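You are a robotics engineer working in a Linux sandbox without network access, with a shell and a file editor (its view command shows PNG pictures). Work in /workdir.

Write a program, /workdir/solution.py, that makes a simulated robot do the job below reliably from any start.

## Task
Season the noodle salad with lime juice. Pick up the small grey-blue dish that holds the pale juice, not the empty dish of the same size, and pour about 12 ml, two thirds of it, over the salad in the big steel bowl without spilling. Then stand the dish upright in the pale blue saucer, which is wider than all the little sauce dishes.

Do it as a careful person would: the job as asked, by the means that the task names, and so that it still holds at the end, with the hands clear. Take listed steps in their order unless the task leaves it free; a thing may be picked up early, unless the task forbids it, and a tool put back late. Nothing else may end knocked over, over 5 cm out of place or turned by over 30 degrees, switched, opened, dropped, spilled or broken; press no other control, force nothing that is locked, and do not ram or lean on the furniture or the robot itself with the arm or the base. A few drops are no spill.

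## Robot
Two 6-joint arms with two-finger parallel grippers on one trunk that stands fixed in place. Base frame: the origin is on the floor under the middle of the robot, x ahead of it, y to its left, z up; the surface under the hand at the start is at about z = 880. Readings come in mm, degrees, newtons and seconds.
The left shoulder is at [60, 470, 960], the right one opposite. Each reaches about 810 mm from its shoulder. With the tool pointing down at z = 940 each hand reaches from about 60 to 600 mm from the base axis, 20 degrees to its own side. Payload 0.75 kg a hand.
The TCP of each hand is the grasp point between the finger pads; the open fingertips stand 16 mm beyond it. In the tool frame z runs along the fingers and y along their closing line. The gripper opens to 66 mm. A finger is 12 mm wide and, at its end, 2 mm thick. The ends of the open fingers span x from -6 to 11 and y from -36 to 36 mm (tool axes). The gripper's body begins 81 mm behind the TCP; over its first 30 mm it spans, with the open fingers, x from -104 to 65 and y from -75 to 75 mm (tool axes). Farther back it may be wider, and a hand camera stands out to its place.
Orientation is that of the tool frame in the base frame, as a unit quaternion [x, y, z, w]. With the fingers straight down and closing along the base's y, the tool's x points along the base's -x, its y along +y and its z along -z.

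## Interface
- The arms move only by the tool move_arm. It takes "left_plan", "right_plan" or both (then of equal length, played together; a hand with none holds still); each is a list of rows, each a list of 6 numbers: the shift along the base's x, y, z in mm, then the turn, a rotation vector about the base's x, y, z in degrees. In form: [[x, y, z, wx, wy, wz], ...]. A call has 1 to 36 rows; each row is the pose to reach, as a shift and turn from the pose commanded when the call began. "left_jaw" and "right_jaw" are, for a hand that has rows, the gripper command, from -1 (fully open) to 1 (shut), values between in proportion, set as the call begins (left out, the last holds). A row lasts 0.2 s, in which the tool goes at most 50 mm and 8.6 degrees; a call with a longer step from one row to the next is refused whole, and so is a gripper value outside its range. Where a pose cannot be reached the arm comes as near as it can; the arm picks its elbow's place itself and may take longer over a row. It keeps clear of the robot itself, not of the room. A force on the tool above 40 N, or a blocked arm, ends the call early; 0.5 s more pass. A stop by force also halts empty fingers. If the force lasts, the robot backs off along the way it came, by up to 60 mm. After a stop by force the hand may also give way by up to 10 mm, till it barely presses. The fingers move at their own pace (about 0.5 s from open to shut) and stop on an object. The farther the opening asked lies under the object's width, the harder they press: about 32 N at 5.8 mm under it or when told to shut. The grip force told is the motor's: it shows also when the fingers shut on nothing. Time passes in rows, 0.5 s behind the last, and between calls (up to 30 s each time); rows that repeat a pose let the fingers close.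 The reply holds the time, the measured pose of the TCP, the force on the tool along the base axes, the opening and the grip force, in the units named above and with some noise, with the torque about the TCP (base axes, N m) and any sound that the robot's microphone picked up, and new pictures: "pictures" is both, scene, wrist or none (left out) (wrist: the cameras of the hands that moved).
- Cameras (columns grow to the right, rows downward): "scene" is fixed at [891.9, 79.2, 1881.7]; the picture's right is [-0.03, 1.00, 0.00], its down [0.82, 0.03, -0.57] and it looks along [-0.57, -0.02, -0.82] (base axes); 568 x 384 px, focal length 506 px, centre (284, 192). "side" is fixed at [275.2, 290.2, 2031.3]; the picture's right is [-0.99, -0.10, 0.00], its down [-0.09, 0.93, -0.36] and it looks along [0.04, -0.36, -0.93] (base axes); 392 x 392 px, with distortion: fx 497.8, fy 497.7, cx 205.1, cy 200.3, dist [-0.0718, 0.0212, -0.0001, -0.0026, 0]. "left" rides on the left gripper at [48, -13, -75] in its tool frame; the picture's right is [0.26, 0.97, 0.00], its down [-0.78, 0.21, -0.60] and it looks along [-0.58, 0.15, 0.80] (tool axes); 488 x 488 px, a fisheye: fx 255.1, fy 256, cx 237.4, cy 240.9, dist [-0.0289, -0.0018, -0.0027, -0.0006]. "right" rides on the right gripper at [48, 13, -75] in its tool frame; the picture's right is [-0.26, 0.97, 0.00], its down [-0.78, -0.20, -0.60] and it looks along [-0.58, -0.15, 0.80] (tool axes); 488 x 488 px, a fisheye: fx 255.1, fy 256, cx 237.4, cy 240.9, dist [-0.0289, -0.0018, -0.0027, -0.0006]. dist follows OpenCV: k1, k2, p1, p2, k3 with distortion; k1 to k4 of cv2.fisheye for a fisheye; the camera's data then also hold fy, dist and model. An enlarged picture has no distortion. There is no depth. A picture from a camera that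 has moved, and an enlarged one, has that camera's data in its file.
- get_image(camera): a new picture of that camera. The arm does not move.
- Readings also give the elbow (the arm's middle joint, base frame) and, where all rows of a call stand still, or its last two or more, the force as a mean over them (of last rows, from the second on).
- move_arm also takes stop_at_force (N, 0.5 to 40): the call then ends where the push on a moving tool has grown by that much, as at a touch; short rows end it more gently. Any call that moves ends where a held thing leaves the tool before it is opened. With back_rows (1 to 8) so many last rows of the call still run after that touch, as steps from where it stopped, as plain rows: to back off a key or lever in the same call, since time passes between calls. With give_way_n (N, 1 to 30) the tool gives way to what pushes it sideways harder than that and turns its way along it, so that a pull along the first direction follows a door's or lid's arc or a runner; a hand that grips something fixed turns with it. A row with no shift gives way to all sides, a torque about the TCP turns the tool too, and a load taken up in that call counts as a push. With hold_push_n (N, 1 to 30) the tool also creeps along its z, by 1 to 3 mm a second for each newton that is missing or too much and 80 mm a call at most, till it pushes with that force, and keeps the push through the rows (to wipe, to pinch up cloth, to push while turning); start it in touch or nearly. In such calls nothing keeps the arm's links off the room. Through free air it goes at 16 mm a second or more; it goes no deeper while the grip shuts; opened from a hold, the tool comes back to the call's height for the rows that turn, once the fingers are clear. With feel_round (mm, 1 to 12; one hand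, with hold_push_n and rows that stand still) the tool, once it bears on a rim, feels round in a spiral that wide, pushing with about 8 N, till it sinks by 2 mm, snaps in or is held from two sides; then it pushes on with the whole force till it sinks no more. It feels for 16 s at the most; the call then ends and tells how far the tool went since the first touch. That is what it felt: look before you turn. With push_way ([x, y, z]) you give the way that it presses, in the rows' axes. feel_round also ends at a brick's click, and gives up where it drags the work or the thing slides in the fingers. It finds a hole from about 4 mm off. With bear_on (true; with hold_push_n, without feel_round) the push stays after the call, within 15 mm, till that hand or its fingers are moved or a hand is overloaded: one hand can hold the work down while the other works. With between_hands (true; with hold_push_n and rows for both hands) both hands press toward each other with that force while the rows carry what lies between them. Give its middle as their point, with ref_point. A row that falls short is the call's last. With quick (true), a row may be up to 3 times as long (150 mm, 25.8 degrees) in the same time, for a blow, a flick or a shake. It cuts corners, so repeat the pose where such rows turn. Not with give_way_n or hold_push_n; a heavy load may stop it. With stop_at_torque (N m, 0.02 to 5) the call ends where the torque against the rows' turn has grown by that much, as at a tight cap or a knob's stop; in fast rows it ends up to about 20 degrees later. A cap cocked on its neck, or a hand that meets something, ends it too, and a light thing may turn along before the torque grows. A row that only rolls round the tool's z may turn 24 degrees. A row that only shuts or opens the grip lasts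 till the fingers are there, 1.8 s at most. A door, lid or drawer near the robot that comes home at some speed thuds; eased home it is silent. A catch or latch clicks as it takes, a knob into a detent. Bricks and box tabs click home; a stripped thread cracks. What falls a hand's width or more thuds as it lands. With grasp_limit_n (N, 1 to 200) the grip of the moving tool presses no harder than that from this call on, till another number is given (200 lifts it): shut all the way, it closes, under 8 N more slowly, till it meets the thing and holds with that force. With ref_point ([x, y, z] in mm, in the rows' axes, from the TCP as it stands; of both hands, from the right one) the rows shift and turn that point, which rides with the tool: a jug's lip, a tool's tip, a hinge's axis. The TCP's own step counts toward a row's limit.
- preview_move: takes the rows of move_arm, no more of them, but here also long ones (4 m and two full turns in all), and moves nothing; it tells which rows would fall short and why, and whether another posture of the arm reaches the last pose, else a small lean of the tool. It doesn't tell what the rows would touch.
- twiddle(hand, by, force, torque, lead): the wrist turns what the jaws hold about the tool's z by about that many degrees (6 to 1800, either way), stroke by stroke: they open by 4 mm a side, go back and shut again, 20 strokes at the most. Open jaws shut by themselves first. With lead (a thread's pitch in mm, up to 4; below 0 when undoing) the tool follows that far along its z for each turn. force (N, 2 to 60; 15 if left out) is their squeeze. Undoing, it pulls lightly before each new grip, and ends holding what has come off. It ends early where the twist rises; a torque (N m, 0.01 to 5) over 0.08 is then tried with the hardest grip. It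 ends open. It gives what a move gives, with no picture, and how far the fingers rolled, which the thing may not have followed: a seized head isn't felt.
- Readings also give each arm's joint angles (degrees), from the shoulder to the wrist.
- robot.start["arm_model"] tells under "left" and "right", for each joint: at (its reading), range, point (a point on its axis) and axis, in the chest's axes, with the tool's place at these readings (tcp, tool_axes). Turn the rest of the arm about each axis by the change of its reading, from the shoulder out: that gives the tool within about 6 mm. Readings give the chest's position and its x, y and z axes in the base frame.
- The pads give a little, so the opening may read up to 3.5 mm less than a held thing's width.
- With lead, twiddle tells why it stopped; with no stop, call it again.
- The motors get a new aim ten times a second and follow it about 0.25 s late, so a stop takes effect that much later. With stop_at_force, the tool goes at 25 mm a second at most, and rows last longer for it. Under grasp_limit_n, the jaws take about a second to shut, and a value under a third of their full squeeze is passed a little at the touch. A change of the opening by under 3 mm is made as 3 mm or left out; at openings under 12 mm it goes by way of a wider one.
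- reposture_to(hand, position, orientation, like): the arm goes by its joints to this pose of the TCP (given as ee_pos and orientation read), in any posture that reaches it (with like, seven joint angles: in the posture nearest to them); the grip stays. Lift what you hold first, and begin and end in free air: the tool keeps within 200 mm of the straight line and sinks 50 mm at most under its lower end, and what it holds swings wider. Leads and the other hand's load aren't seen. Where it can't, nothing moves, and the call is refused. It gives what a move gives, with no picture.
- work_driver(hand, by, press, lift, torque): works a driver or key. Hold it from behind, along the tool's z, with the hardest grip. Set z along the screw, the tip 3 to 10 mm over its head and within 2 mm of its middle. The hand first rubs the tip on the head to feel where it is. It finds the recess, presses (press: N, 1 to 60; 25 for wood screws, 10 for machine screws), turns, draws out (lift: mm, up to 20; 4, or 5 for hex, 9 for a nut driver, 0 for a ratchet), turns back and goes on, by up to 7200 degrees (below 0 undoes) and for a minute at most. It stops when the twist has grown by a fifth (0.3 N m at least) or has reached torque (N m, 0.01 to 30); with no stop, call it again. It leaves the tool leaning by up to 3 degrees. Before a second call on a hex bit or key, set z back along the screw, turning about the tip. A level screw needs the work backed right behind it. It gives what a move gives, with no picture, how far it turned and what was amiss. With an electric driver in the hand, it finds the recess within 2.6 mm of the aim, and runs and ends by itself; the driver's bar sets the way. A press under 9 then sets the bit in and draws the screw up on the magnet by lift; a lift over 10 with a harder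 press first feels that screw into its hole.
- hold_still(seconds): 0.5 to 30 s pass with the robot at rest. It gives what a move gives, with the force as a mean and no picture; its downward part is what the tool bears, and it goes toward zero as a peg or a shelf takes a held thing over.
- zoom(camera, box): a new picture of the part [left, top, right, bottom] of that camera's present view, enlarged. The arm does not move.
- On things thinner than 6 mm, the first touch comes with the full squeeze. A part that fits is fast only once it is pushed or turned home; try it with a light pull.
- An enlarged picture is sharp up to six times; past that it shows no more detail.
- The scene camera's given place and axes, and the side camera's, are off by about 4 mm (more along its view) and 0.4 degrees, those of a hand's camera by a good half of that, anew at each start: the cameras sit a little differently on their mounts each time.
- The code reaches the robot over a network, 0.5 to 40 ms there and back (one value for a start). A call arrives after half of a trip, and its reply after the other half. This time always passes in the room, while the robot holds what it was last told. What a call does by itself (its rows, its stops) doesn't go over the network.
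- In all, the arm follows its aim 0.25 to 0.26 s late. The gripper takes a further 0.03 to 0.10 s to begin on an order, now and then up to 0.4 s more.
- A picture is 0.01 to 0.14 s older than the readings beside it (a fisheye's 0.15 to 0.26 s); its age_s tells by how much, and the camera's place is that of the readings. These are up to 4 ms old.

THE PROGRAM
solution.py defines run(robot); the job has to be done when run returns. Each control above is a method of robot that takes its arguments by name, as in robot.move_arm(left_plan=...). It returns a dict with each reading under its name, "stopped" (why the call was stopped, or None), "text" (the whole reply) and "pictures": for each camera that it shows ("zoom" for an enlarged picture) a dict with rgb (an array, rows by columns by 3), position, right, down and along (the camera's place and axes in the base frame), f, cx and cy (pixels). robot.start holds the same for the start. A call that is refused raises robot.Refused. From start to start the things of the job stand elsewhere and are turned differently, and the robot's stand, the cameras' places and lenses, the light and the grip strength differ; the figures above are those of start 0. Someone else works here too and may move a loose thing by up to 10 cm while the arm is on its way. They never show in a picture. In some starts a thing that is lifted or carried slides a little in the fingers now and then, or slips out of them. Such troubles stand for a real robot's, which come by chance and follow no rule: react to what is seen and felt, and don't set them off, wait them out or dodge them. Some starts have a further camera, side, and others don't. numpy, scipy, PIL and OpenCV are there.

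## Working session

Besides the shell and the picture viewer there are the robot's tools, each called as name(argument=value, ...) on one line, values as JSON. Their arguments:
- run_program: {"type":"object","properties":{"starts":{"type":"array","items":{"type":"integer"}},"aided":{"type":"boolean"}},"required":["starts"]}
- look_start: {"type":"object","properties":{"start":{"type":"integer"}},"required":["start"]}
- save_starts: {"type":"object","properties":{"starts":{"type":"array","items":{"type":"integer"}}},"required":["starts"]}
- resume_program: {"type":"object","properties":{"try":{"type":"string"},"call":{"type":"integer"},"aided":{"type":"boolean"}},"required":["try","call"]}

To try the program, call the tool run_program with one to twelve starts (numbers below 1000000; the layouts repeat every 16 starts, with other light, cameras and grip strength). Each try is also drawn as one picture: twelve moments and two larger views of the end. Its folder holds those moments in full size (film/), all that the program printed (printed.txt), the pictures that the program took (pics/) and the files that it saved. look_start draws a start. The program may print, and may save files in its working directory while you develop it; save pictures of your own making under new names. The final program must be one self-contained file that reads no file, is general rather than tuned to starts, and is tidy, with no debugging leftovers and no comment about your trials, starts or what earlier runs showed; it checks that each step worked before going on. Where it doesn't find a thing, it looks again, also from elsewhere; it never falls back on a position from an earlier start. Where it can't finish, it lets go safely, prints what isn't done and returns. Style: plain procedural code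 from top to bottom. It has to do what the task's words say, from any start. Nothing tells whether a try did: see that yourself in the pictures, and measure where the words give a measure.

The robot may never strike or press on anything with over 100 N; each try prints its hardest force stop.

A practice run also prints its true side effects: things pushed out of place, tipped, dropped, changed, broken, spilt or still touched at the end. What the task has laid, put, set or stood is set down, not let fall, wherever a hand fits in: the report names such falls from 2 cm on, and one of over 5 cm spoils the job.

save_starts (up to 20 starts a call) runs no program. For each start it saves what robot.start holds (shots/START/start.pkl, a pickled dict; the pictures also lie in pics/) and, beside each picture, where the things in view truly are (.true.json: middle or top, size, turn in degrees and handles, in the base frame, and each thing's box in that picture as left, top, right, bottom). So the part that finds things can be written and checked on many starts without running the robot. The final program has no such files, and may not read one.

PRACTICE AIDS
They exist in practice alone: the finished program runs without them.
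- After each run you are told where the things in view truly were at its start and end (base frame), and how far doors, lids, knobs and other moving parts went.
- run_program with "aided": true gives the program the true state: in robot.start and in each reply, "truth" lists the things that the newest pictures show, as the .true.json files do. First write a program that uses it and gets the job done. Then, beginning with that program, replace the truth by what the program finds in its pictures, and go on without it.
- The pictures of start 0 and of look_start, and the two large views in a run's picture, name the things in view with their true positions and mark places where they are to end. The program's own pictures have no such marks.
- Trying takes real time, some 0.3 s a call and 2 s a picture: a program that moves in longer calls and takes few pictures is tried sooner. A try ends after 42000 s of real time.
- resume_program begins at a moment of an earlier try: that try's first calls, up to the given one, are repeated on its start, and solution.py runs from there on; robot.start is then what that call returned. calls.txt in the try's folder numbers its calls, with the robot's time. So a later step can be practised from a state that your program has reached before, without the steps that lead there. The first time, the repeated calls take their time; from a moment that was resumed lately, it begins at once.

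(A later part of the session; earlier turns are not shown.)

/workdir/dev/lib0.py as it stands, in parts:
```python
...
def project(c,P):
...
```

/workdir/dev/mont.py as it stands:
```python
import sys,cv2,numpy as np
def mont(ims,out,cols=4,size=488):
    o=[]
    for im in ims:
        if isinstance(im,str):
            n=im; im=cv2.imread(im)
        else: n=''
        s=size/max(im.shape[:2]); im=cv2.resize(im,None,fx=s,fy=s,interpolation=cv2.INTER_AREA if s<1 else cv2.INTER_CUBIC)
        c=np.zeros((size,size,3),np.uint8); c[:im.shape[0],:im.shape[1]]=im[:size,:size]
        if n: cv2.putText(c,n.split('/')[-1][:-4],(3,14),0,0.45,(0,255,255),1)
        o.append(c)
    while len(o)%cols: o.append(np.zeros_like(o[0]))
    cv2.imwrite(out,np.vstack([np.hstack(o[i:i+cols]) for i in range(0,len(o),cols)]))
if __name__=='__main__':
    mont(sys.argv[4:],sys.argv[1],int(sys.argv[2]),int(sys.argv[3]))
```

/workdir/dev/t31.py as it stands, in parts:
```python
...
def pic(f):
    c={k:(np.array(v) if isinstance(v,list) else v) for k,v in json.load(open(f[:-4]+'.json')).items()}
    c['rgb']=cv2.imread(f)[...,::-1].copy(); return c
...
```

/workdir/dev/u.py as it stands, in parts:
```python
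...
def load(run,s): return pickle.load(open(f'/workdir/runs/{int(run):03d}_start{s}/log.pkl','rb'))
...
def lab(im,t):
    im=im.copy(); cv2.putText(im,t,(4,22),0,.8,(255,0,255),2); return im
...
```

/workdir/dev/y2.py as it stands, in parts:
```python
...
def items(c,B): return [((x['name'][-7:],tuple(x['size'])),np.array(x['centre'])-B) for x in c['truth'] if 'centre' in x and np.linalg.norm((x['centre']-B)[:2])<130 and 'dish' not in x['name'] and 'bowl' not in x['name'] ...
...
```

View /workdir/dev/m.png

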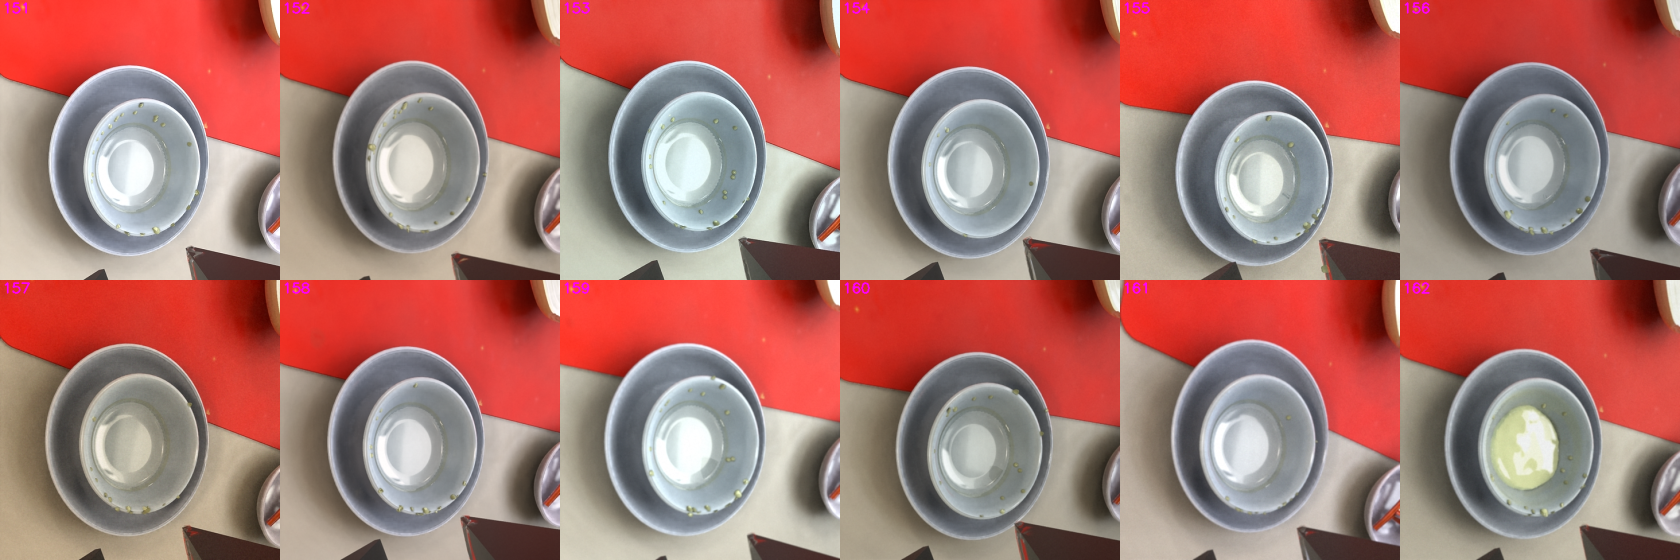

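View /workdir/runs/025_start157/film.png

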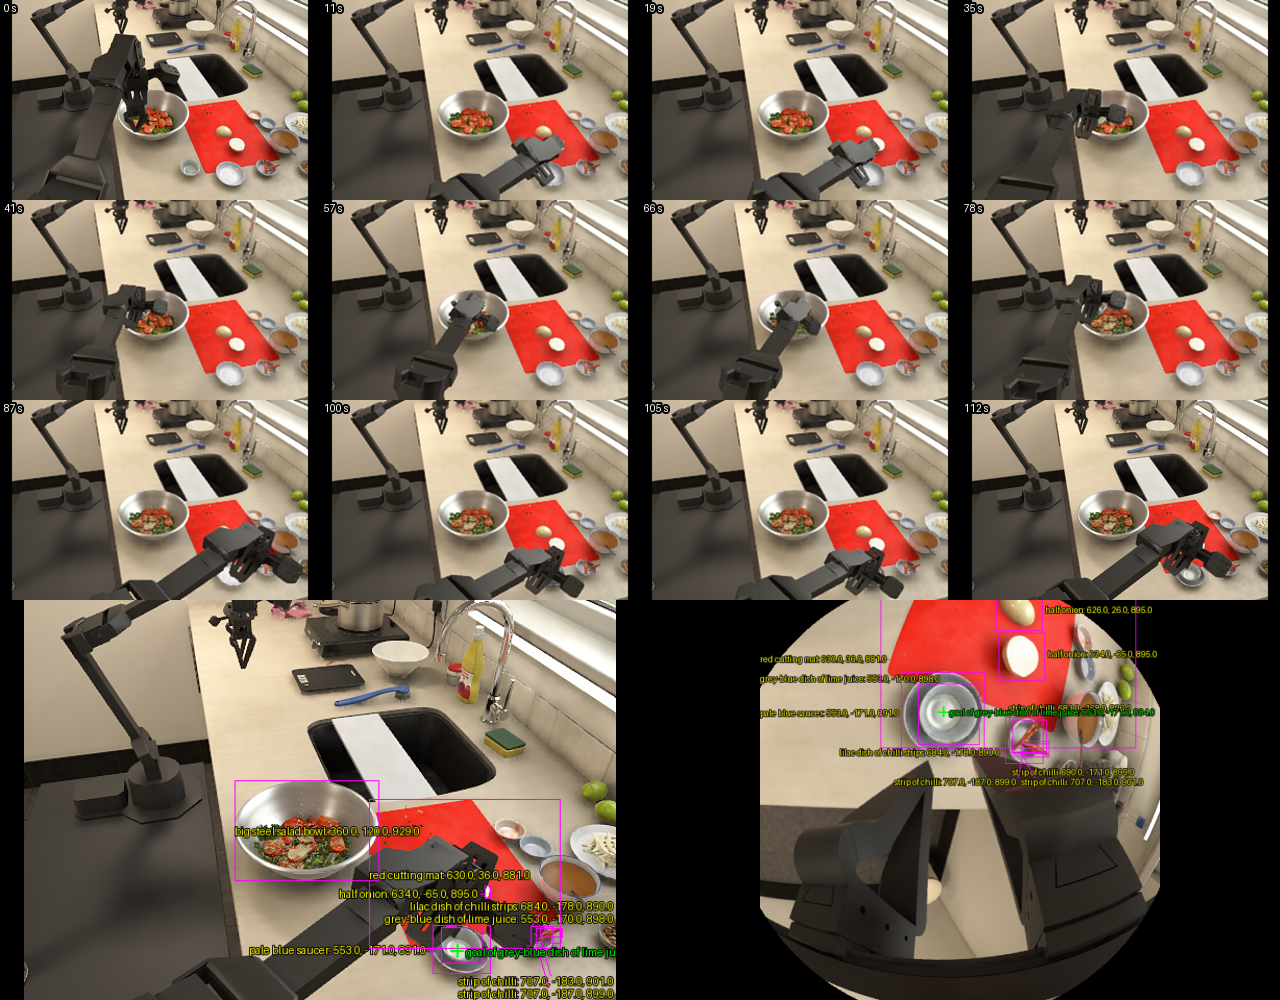

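```bash
cd /workdir/dev && cat u.py | head -60; cat > t32.py <<'E'
from t31 import *
def wrist(run,s):
    return [(f,pic(f)) for f in sorted(glob.glob(f'/workdir/runs/{run:03d}_start{s}/pics/*_right.png'))]
BOWLS={151:(360,70),152:(360,70),153:(360,120),154:(360,120),155:(410,20),156:(410,70),157:(360,120),158:(410,70),159:(410,70),160:(360,20),161:(360,170),162:(410,70)}
def top(c,mid,z=915,half=125,g=0.5):
    x,y=np.meshgrid(np.arange(half,-half,-g)+mid[0],np.arange(half,-half,-g)+mid[1],indexing='ij')
    uv=project(c,np.c_[x.ravel(),y.ravel(),np.full(x.size,z)]).reshape(*x.shape,2).astype(np.float32)
    return cv2.remap(c['rgb'][...,::-1].copy(),uv[...,0],uv[...,1],cv2.INTER_CUBIC)
if __name__=='__main__':
    o=[]
    for s,b in BOWLS.items():
        sc=pic(f'/workdir/runs/025_start{s}/pics/000_scene.png')
        F=sorted(glob.glob(f'/workdir/runs/025_start{s}/film/*.png'))
        im=cv2.imread(F[-1]); print(s,im.shape,sc['rgb'].shape)
        k=im.shape[1]/sc['rgb'].shape[1]
        c=dict(sc,rgb=im[...,::-1],f=sc['f']*k,cx=sc['cx']*k,cy=sc['cy']*k)
        o.append(lab(top(c,b),str(s)))
    mont(o,'m.png',4,400)
E
python3 t32.py
```

```text
import sys,pickle,glob; sys.path.insert(0,'/workdir/dev')
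from mont import mont
import numpy as np
for f in sorted(glob.glob('/workdir/src/[a-y]_*.py')): exec(open(f).read())
np.set_printoptions(suppress=True,linewidth=200,precision=2)
def load(run,s): return pickle.load(open(f'/workdir/runs/{int(run):03d}_start{s}/log.pkl','rb'))
def thing(r, name):
    t = r['truth']
    if t is None: return None
    if isinstance(t, dict): t = t.get('things', t)
    for a in t:
        if name in a['name']: return a
def tool(c): return in_tool({'now':c['state'],'skew':c.get('skew',Rot.identity())},c)
def bgr(c): return np.ascontiguousarray(c['rgb'][...,::-1])
def lab(im,t):
    im=im.copy(); cv2.putText(im,t,(4,22),0,.8,(255,0,255),2); return im
if __name__=='__main__':
    for t,c in load(sys.argv[1],sys.argv[2]):
        if t=='note': print(c)
        elif isinstance(c,dict) and c.get('name')=='right' and not t.endswith('_z') and c.get('truth'):
            d=thing(c,'lime')
            if d: print('     truth',t,d['centre'],d['tilt'],d['foot_top_z'])
151 (400, 640, 3) (384, 568, 3)
152 (400, 640, 3) (384, 568, 3)
153 (400, 640, 3) (384, 568, 3)
154 (400, 640, 3) (384, 568, 3)
155 (400, 640, 3) (384, 568, 3)
156 (400, 640, 3) (384, 568, 3)
157 (400, 640, 3) (384, 568, 3)
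158 (400, 640, 3) (384, 568, 3)
159 (400, 640, 3) (384, 568, 3)
160 (400, 640, 3) (384, 568, 3)
161 (400, 640, 3) (384, 568, 3)
162 (400, 640, 3) (384, 568, 3)
```

View /workdir/dev/m.png

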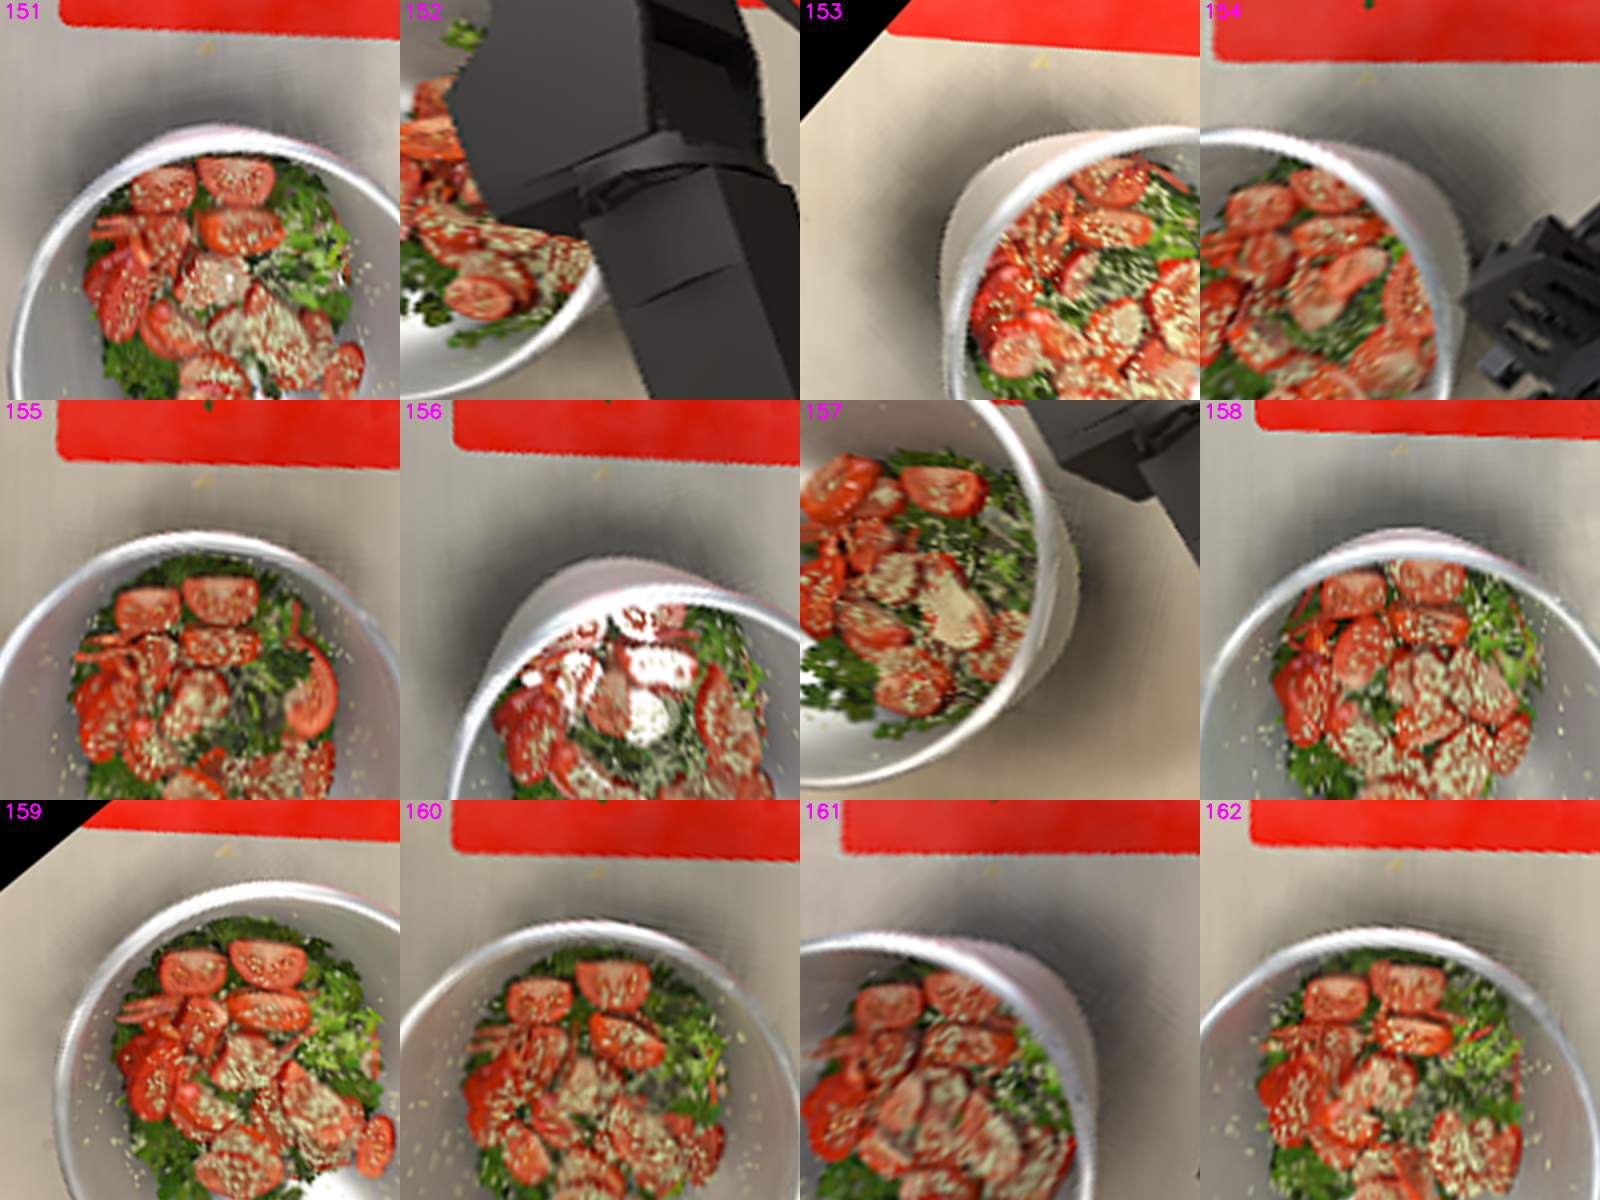

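```bash
cd /workdir/dev && cat > t33.py <<'E'
from t32 import *
def seq(run,s):
    b=np.array(BOWLS[s]); o=[]
    for f,c in wrist(run,s)[1:]:
        if np.linalg.norm(c['position'][:2]-b)<150: o.append((f,c))
    return o
if __name__=='__main__':
    s=int(sys.argv[1]); o=[]
    for f,c in seq(25,s):
        print(f[-13:],c['position'],c['along'])
        o.append(lab(bgr(c)[0:330,70:400],f[-13:-10]))
    mont(o[-12:] if len(sys.argv)<3 else o[int(sys.argv[2]):int(sys.argv[3])],'m.png' if len(sys.argv)<5 else sys.argv[4],4,450)
E
python3 t33.py 157 0 12 m.png; python3 t33.py 152 -14 -2 m2.png
```

```text
040_right.png [ 249.2   80.8 1063.6] [ 0.59 -0.05 -0.81]
043_right.png [ 269.    72.9 1064.5] [ 0.42  0.03 -0.91]
047_right.png [ 277.1   68.6 1060.7] [ 0.31  0.07 -0.95]
051_right.png [ 287.5   64.1 1064.2] [ 0.21  0.13 -0.97]
054_right.png [ 294.9   62.6 1071.8] [ 0.16  0.17 -0.97]
058_right.png [ 298.5   59.2 1065.8] [ 0.1   0.18 -0.98]
062_right.png [ 252.5   85.3 1070.1] [ 0.58 -0.06 -0.81]
066_right.png [ 233.3   51.  1115. ] [ 0.58 -0.07 -0.81]
070_right.png [ 233.1   50.8 1115.2] [ 0.58 -0.07 -0.81]
073_right.png [ 233.    50.7 1115.4] [ 0.58 -0.07 -0.81]
085_right.png [ 245.4   34.6 1072. ] [ 0.59 -0.1  -0.8 ]
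089_right.png [ 264.8   28.7 1067. ] [ 0.44 -0.01 -0.9 ]
092_right.png [ 273.7   20.8 1063.6] [ 0.34  0.05 -0.94]
096_right.png [ 283.8   15.8 1073.6] [ 0.24  0.11 -0.96]
099_right.png [ 288.6   12.9 1071.1] [ 0.18  0.14 -0.97]
103_right.png [ 294.8   10.8 1073.7] [ 0.14  0.17 -0.97]
106_right.png [ 246.3   39.5 1071. ] [ 0.59 -0.1  -0.8 ]
111_right.png [ 226.8    7.2 1115.4] [ 0.59 -0.1  -0.8 ]
114_right.png [ 226.6    7.  1115.6] [ 0.59 -0.1  -0.8 ]
118_right.png [ 226.4    6.9 1115.8] [ 0.59 -0.1  -0.8 ]
121_right.png [ 226.4    6.7 1116.1] [ 0.59 -0.1  -0.8 ]
124_right.png [ 227.8    0.7 1121.1] [ 0.59 -0.11 -0.8 ]
125_right.png [ 227.8    0.6 1121.1] [ 0.59 -0.11 -0.8 ]
129_right.png [ 245.2   35.1 1078.7] [ 0.6 -0.1 -0.8]
132_right.png [ 264.9   22.8 1069.9] [ 0.43 -0.   -0.9 ]
136_right.png [ 274.5   13.4 1075.9] [ 0.33  0.05 -0.94]
139_right.png [ 286.8    5.3 1085.9] [ 0.24  0.12 -0.96]
143_right.png [ 246.8   30.4 1087.7] [ 0.57 -0.07 -0.82]
```

View /workdir/dev/m.png

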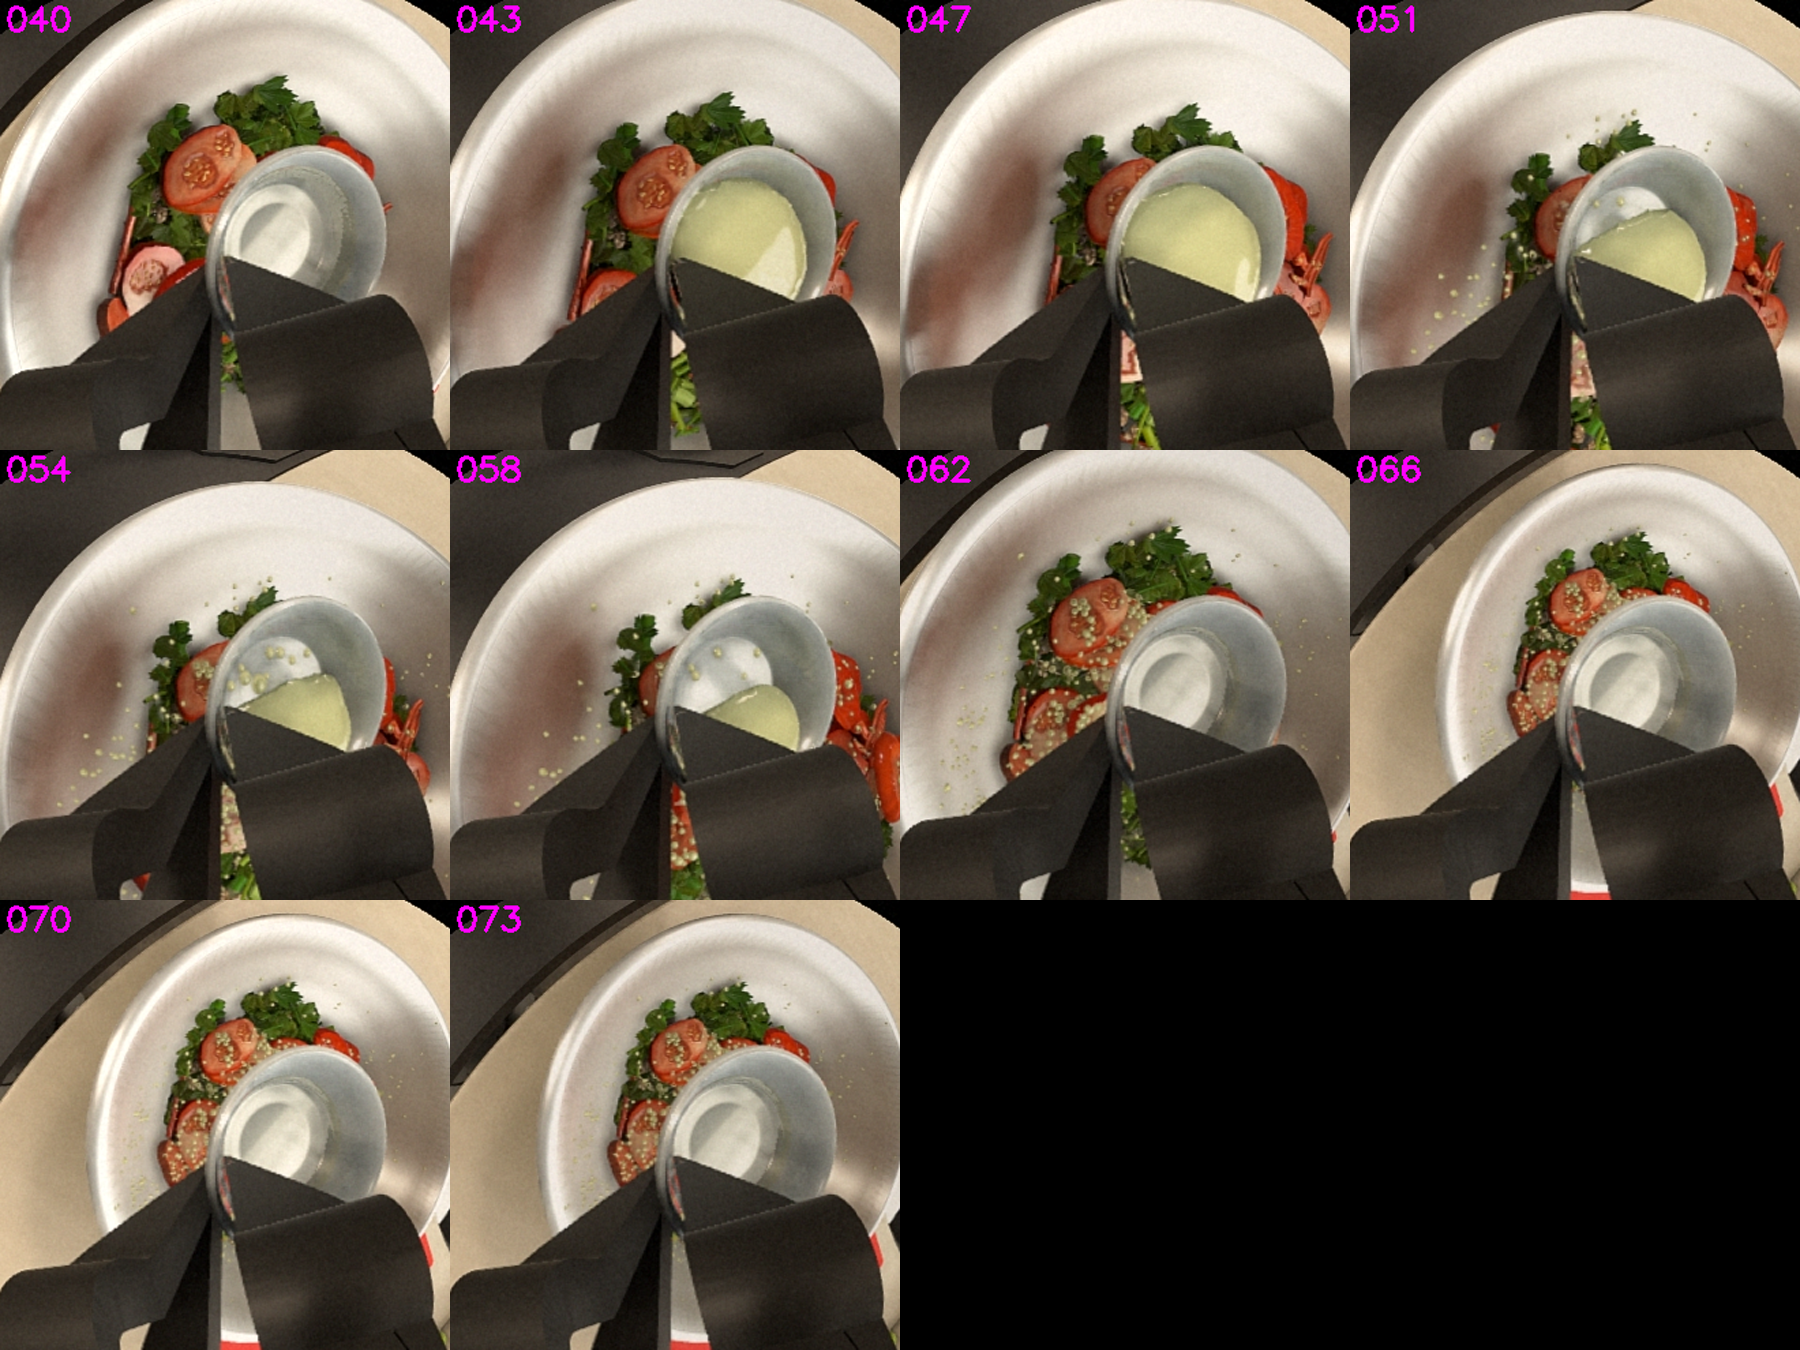

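View /workdir/dev/m2.png

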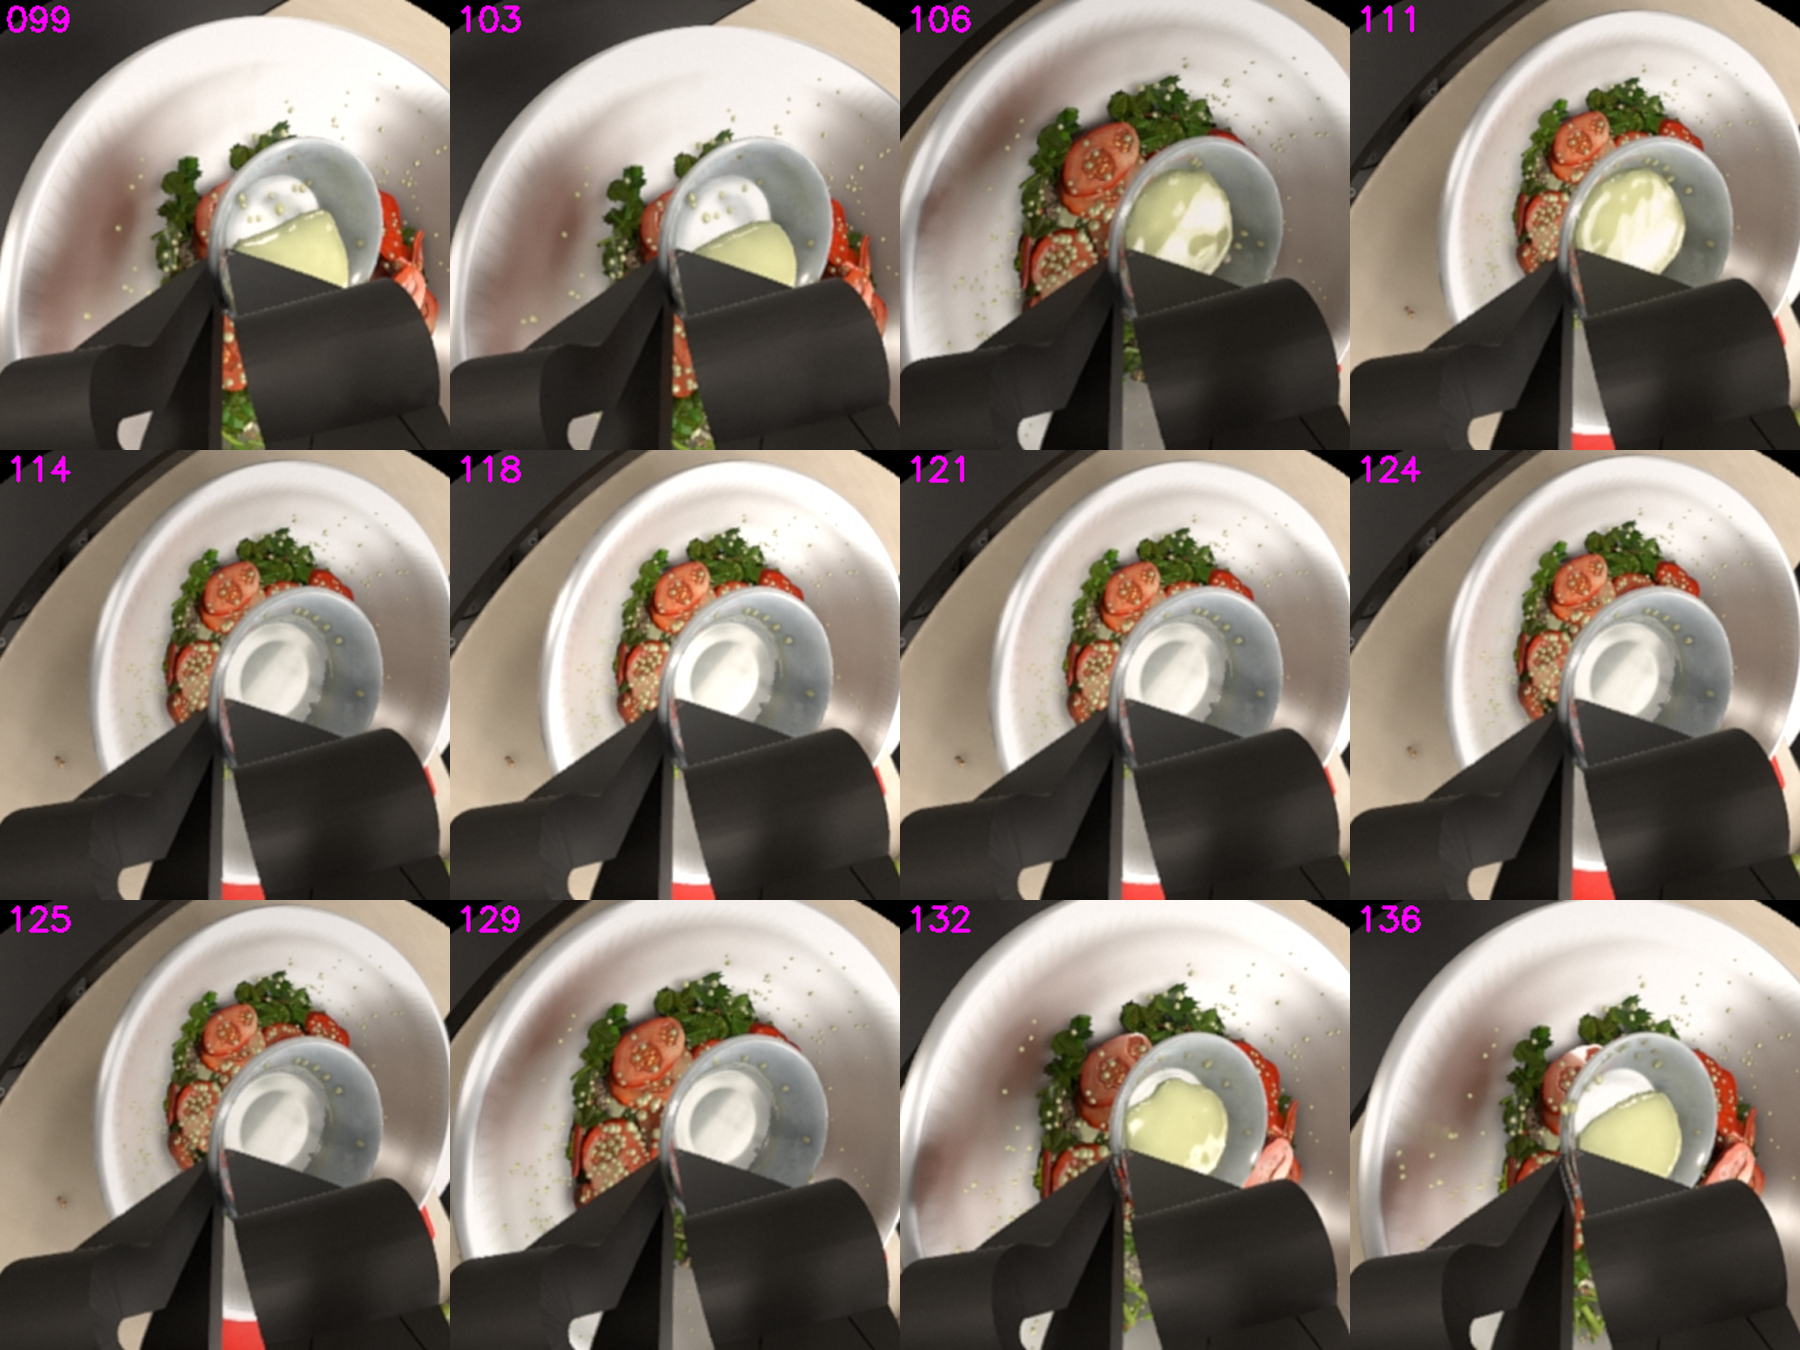

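```bash
cd /workdir && ls -la runs/*/log.pkl | awk '{print $5/1e6, $9}' | head -80; cat src/z_x5.py; cat dev/y2.py
```

```text
12.7556 runs/002_start0/log.pkl
15.8512 runs/003_start0/log.pkl
24.7441 runs/004_start0/log.pkl
36.2538 runs/005_start0/log.pkl
13.6855 runs/007_start0/log.pkl
13.685 runs/007_start1/log.pkl
13.6857 runs/007_start10/log.pkl
13.6855 runs/007_start13/log.pkl
13.6853 runs/007_start2/log.pkl
13.685 runs/007_start27/log.pkl
13.6852 runs/007_start28/log.pkl
13.6855 runs/007_start6/log.pkl
13.3507 runs/008_start3/log.pkl
17.1812 runs/009_start5/log.pkl
17.6765 runs/011_start11/log.pkl
16.9567 runs/011_start4/log.pkl
32.078 runs/011_start5/log.pkl
33.5154 runs/011_start7/log.pkl
33.5177 runs/011_start8/log.pkl
30.6341 runs/011_start9/log.pkl
27.7866 runs/012_start0/log.pkl
24.8973 runs/012_start11/log.pkl
27.7866 runs/012_start5/log.pkl
23.4526 runs/012_start9/log.pkl
39.0416 runs/014_start16/log.pkl
39.0412 runs/014_start32/log.pkl
2.55175 runs/015_start17/log.pkl
19.8341 runs/018_start65/log.pkl
def thing(r, name):
    return [a for a in r['truth'] if name in a['name']][0]
def survey(arm, bowl, tag):
    for off in ((-55, -50), (-55, 40), (35, 45), (40, -50)):
        p, R, lip = pour_pose(arm, bowl + np.r_[off, 0] + [20, 0, 0], 0, 0, 70)
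        if reachable(arm, p, R):
            travel(arm, p, R)
            keep(tag, {'truth': arm['robot'].get_image(camera='scene')['truth']})
            keep(tag, {'truth': arm['robot'].get_image(camera='right')['truth']})
def tip2(arm, bowl, off, tilt, spin, hold, speed=40):
    off = np.r_[off, 0]
    p, R, lip = pour_pose(arm, bowl + off, 0, tilt, 0)
    travel(arm, p, R, speed=speed, spin=spin, point=lip, hold=hold)
    cam, near, _ = check_hold(arm, "tip")
    centre, axis, share = fit_rim(mask_held(arm, cam), BOWL, bowl, UP, (6, 3, 2, 1.2))
    keep("note", f"  bowl {centre.round(1)} tilt {angle(axis, UP):.1f} q {share:.2f}")
    if share > 0.3 and angle(axis, UP) < 4 and np.linalg.norm(centre - bowl) < 15: bowl = level_by(arm, centre, axis)
    up = hand(arm)[1].inv().apply(UP)
    keep("note", f"  POUR asked {tilt:.1f} tilt {angle(arm['dish'][1], up):.1f}")
    return bowl
def job(robot, arm):
    pictures = robot.start["pictures"]
    arm["overview"] = [placed(arm, pictures[name], name) for name in ("scene", "side") if name in pictures]
    bowl = find_bowl(arm)
    calibrate_camera(arm, bowl)
    arm['spare grips'] = 0
    k = int(thing(robot.start, 'lime')['yaw'])
    v = OPT[min(OPT, key=lambda a: abs(a - k))]
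    keep('note', f'  ! variant {v}')
    pick_up(arm, bowl)
    bowl = seek(arm, BOWL, "salad bowl", lambda place, attempt: over_bowl(arm, place, attempt))
    if v == 'fast': survey(arm, bowl, 'pre')
    for tilt, lift in ((0, 30), (12, 8)):
        seen, tilt = tip_dish(arm, bowl, 30, tilt, lift, 6, 3)
        bowl = bowl if seen is None else seen
    O = 30 * level(arm["shoulder"] - bowl)[:2]
    ring = lambda a, r=32: r * np.array([np.cos(np.radians(a)), np.sin(np.radians(a))]) + [10, -5]
    plan = {'fast': [(O, 16, 3, 3), (O, 35, 9, 12)],
            'slow': [(O, 17, 3, 3)] + [(O, t, 0.7, 6) for t in range(19, 36, 2)],
            'drizzle': [(ring(240), 17, 3, 3)] + [(ring(240 + 55 * i), t, 3, 8, 20) for i, t in enumerate((21, 23.5, 26, 29, 32, 35))],
            'centre': [((15, 5), 17, 3, 3)] + [((15, 5), t, 3, 10) for t in range(20, 36, 3)]}[v]
    for step in plan:
        bowl = tip2(arm, bowl, *step)
    tip_dish(arm, bowl, 30, 0, 20, 10, 3)
    juice_left(arm)
    travel(arm, *over_bowl(arm, bowl), speed=60)
    survey(arm, bowl, 'post')
    close_up(arm, arm["overview"][-1], bowl, 220, "end_bowl")
    arm['poured'] = True
    stand_in_saucer(arm)
OPT = {140: 'fast', 57: 'slow', 131: 'drizzle', -172: 'centre'}
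from u import *
import os,re
A=pickle.load(open('salad.pkl','rb'))
run=sys.argv[1]; S=sorted(int(d.split('start')[1]) for d in glob.glob(f'/workdir/runs/{int(run):03d}_start*'))
def items(c,B): return [((x['name'][-7:],tuple(x['size'])),np.array(x['centre'])-B) for x in c['truth'] if 'centre' in x and np.linalg.norm((x['centre']-B)[:2])<130 and 'dish' not in x['name'] and 'bowl' not in x['name']]
P=pickle.load(open('salad2.pkl','rb')) if os.path.exists('salad2.pkl') else {}
LL={s:load(run,s) for s in S}
for s,L in LL.items():
    B=np.array(thing(L[0][1],'steel')['centre'])*[1,1,0]
    for t,c in L:
        if t in('pre','start','cal'):
            for k,p in items(c,B):
                if all(np.linalg.norm(p-q)>4 for q in P.setdefault(k,[])): P[k].append(p)
for k,v in A.items(): P.setdefault(k,[np.array(v[0])])
pickle.dump(P,open('salad2.pkl','wb'))
for s,L in LL.items():
    B=np.array(thing(L[0][1],'steel')['centre'])*[1,1,0]; D={}
    for t,c in L:
        if t in('post','after','left') and c.get('truth'):
            for k,p in items(c,B):
                if k in P: D[k]=min(np.linalg.norm(p-q) for q in P[k])
    T=sorted([d for k,d in D.items() if 'tomato' in k[0]])[::-1]; O=sorted([(d,k[0][-4:]) for k,d in D.items() if 'tomato' not in k[0]])[::-1]
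    N=[c for t,c in L if t=='note']
    print(s,*[n.strip()[2:] for n in N if n.startswith('  !')],f'n{len(T)} mean {np.mean(T or [0]):.0f}',np.array(T[:5]).round().astype(int),'other',[f'{d:.0f}{k}' for d,k in O[:3]],'top',max([float(n.split()[4]) for n in N if 'POUR' in n] or [0]),*[n.strip() for n in N if 'LEFT' in n])
```

```bash
cd /workdir && cat src/z_x7.py src/z_x9.py; sed -n '/-- pouring/,/-- standing/p' src_old4/h_job.py | grep -v '#D$' | sed -n '1,200p' | awk '/def pour\(/,/-- standing/'; grep -n "def pour_pose" -A10 src_old4/h_job.py
```

```text
_pour = pour
def pour(arm):
    _pour(arm)
    bowl = arm["last seen"]["salad bowl"]
    for off in ((-35, -50), (-35, 30), (45, 30), (50, -50)):
        p, R, lip = pour_pose(arm, bowl + np.r_[off, 0] + [20, 0, 0], 0, 0, 70)
        if reachable(arm, p, R):
            travel(arm, p, R)
            keep('post', {'truth': arm['robot'].get_image(camera='scene')['truth']})
            keep('post', {'truth': arm['robot'].get_image(camera='right')['truth']})
    check_hold(arm)


MODE = {}
def over_bowl(arm, bowl, attempt=0):
    lift = 43 + POUR_DEPTH
    return pour_pose(arm, bowl, max(shortfall(arm, bowl, [(0, lift)]), 70) + 35 * attempt, 0, lift)[:2]

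_tip_up_to = tip_up_to
def tip_up_to(arm, bowl, short, top, enough):
    if MODE.pop("touch", None):
        for lift in (-30, -44, -52):
            travel(arm, *pour_pose(arm, bowl, short, 0, lift)[:2], speed=15)
            check_hold(arm)
            keep("note", f"  TOUCH {lift} foot {held_centre(arm)[2] - 25.7 - bowl[2]:.1f}")
        travel(arm, *pour_pose(arm, bowl, short, 0, 20)[:2], speed=30)
        check_hold(arm)
    return _tip_up_to(arm, bowl, short, top, enough)

_run = run
def run(robot):
    global POUR_DEPTH
    if not robot.start.get("truth"):
        return _run(robot)
    x = round(next(t for t in robot.start["truth"] if "lime" in t["name"] and "dish" in t["name"])["centre"][0])
    near = lambda xs: any(abs(x - a) <= 1 for a in xs)
    POUR_DEPTH = -12 if near((327, 329, 396, 335)) else 5
    MODE["touch"] = near((464, 405, 351))
    print("mode", x, POUR_DEPTH, MODE)
    _run(robot)
def pour(arm):
    """Tip the dish to where it keeps a good third, measure what is left, and pour on if that is too much."""
    top = tilt_for(KEEP * arm["full"])
    for more in (0, 2, 4):
        bowl = tip_up_to(arm, *enter_bowl(arm), top + more)
        if juice_left(arm, bowl) < KEEP_AT_MOST * arm["full"]:
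            break
    else:
        print("Not done: less than two thirds of the juice seem to be poured.")
    arm["poured"] = True


# ---------------------------------------------------------------- standing the dish in the saucer
188:def pour_pose(arm, bowl, short, tilt, lift=0.0):
189-    """The tool pose that tips the dish low over the salad, short of the bowl's middle, and its lip in tool axes."""
190-    side = level(arm["shoulder"] - bowl)
191-    way = np.cross(UP, side)
192-    foot = DISH["height"] * np.cos(np.radians(tilt)) - 10 * np.sin(np.radians(tilt))
193-    lip = bowl + short * side - 10 * way + (foot - POUR_DEPTH + lift) * UP
194-    p, R = carry_pose(arm, lip - DISH["radius"] * way, side)
195-    tipping = turn(np.cross(UP, way), tilt)
196-    return lip + tipping.apply(p - lip), tipping * R, R.inv().apply(lip - p)
197-
198-
```

```bash
cd /workdir/dev && python3 - <<'E'
from u import *
L=load(14,16)
for t,c in L:
    if isinstance(c,dict) and c.get('truth') is not None: print(t,len(c['truth']),end='; ')
print()
c=[c for t,c in L if t=='end_bowl' or t=='bowl'][-1]
for x in c['truth'][:3]: print(x)
P=pickle.load(open('salad2.pkl','rb'))
print(len(P))
for k,v in sorted(P.items()): print(k,[list(map(int,a)) for a in v])
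E
for s in 151 152 153 154 155 156 157 158 159 160 161 162; do echo -n "$s "; stat -c %y ../runs/025_start$s/printed.txt; done
```

```text
start 16; cal 16; loc 16; loc_z 16; loc 16; loc_z 16; loc 16; loc_z 16; open 16; open_z 16; shut 16; shut_z 16; insist 16; insist_z 16; insist 16; insist_z 16; loc 16; pre 16; pre 16; pre 16; pre 16; pre 16; pre 16; pre 16; pre 16; tip 16; tip_z 16; tip 16; tip_z 16; tip 16; tip_z 16; tip 16; tip_z 16; tip 16; tip_z 16; left 16; left_z 16; left 16; left_z 16; left 16; left_z 16; post 16; post 16; post 16; post 16; post 16; post 16; end_bowl 16; loc 16; loc_z 16; presaucer 16; presaucer_z 16; presaucer 16; presaucer_z 16; loc 16; loc_z 16; down 16; down_z 16; saucer_z 16; down 16; down_z 16; saucer_z 16; free 16; free_z 16; free 16; free_z 16; 
{'name': 'grey-blue dish of lime juice', 'centre': [381.0, -1.0, 1013.0], 'size': [66.0, 66.0, 27.0], 'yaw': 112.0, 'tilt': 3, 'foot_top_z': [997.0, 1029.0]}
{'name': 'big steel salad bowl', 'centre': [360.0, 20.0, 929.0], 'size': [278.0, 278.0, 98.0], 'yaw': -90.0, 'tilt': 0, 'foot_top_z': [880.0, 978.0]}
{'name': 'saucer', 'top': [555.0, -269.0, 884.0], 'size': [53.0, 53.0], 'yaw': -90.0}
49
(' chilli', (7.0, 18.0, 3.0)) [[-4, 38, 914]]
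(' chilli', (10.0, 37.0, 3.0)) [[21, 28, 917]]
(' chilli', (10.0, 38.0, 3.0)) [[19, 20, 917]]
(' chilli', (11.0, 18.0, 3.0)) [[29, 45, 917]]
(' chilli', (11.0, 19.0, 3.0)) [[21, 54, 919]]
(' chilli', (11.0, 28.0, 3.0)) [[-13, 49, 916]]
(' chilli', (11.0, 49.0, 3.0)) [[9, -79, 909]]
(' chilli', (27.0, 11.0, 3.0)) [[31, -26, 922]]
(' chilli', (38.0, 19.0, 3.0)) [[-75, -46, 918]]
(' chilli', (39.0, 6.0, 3.0)) [[31, 68, 917], [37, 63, 916]]
(' chilli', (39.0, 16.0, 3.0)) [[10, -34, 913]]
(' tomato', (20.0, 17.0, 5.0)) [[-5, 45, 910]]
(' tomato', (21.0, 23.0, 6.0)) [[28, 58, 911]]
(' tomato', (29.0, 34.0, 19.0)) [[-53, -78, 926]]
(' tomato', (31.0, 34.0, 6.0)) [[1, 16, 918]]
(' tomato', (31.0, 42.0, 5.0)) [[-45, -1, 910]]
(' tomato', (34.0, 40.0, 8.0)) [[21, 35, 912]]
(' tomato', (35.0, 54.0, 6.0)) [[-10, 64, 919]]
(' tomato', (37.0, 37.0, 6.0)) [[-34, 37, 911]]
(' tomato', (38.0, 41.0, 6.0)) [[-3, 72, 915]]
(' tomato', (39.0, 35.0, 7.0)) [[1, -2, 911]]
(' tomato', (40.0, 32.0, 10.0)) [[-31, 27, 919]]
(' tomato', (42.0, 47.0, 7.0)) [[-47, -52, 914]]
(' tomato', (45.0, 30.0, 5.0)) [[-75, 4, 921]]
(' tomato', (45.0, 44.0, 6.0)) [[-66, 5, 916]]
(' tomato', (48.0, 48.0, 7.0)) [[-25, -41, 917]]
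(' tomato', (55.0, 28.0, 10.0)) [[29, -13, 916]]
('ad bowl', (278.0, 278.0, 98.0)) [[0, 0, 929]]
('d herbs', (33.0, 45.0, 11.0)) [[-8, 67, 903]]
('d herbs', (35.0, 39.0, 11.0)) [[6, -66, 903]]
('d herbs', (36.0, 40.0, 11.0)) [[22, -36, 903]]
('d herbs', (38.0, 35.0, 11.0)) [[-45, 16, 903]]
('d herbs', (38.0, 38.0, 11.0)) [[-15, -40, 903]]
('d herbs', (38.0, 40.0, 11.0)) [[-32, -63, 903]]
('d herbs', (39.0, 39.0, 11.0)) [[-36, -20, 903]]
('d herbs', (41.0, 42.0, 11.0)) [[-56, -44, 903], [32, 62, 903]]
('d herbs', (41.0, 48.0, 25.0)) [[-46, 57, 910]]
('d herbs', (42.0, 43.0, 11.0)) [[42, -58, 903]]
('d herbs', (43.0, 40.0, 11.0)) [[63, -32, 903]]
('d herbs', (46.0, 56.0, 40.0)) [[-77, -10, 917]]
('d herbs', (51.0, 48.0, 36.0)) [[-67, 36, 915]]
('ed pork', (8.0, 8.0, 6.0)) [[-79, -18, 910]]
('ed pork', (8.0, 10.0, 6.0)) [[-71, -23, 910]]
('ed pork', (9.0, 10.0, 6.0)) [[22, -63, 911]]
('ed pork', (10.0, 7.0, 6.0)) [[-8, -74, 910]]
('ed pork', (10.0, 9.0, 5.0)) [[1, -77, 911]]
('ed pork', (10.0, 9.0, 6.0)) [[12, -82, 914]]
('th pork', (54.0, 69.0, 11.0)) [[19, -46, 892]]
('th pork', (62.0, 63.0, 11.0)) [[-38, -40, 892]]
151 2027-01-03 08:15:38.890789840 +0000
152 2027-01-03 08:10:44.654779086 +0000
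153 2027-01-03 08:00:52.718757451 +0000
154 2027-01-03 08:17:59.162794966 +0000
155 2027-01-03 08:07:06.086771097 +0000
156 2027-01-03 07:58:38.974752563 +0000
157 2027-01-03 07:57:13.738749447 +0000
158 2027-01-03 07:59:30.482754445 +0000
159 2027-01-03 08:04:39.886765754 +0000
160 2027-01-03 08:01:00.338757729 +0000
161 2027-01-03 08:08:25.778774010 +0000
162 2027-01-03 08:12:03.974781985 +0000
```

```bash
cd /workdir/dev && cat > t34.py <<'E'
from t32 import *
o=[]
for s in map(int,sys.argv[1:]):
    F=sorted(glob.glob(f'/workdir/runs/025_start{s}/film/*.png'))
    im=cv2.imread(F[2]).astype(np.float32)+6
    b,g,r=np.log(im).transpose(2,0,1)
    k=np.minimum(cv2.blur(((r-g)>.5).astype(np.float32),(45,45)),cv2.blur((((g-b)>.5)&(g>r)).astype(np.float32),(45,45)))
    sc=pic(f'/workdir/runs/025_start{s}/pics/000_scene.png'); u,v=project(sc,np.r_[BOWLS[s],915])[0]*[640/568,400/384]
    Y,X=np.mgrid[:400,:640]; k[np.hypot(X-u,Y-v)>70]=0
    w=k**3; cx,cy=(w*X).sum()/w.sum(),(w*Y).sum()/w.sum()
    for f in [F[2]]+F[-5:]:
        o.append(lab(cv2.resize(cv2.getRectSubPix(cv2.imread(f),(120,120),(cx,cy)),(300,300),interpolation=cv2.INTER_CUBIC),f'{s} {f.split("_")[-1][:-4]}'))
mont(o,'m.png',6,270)
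E
python3 t34.py 152 157 155 156 159 162
```

```text
(no output)
```

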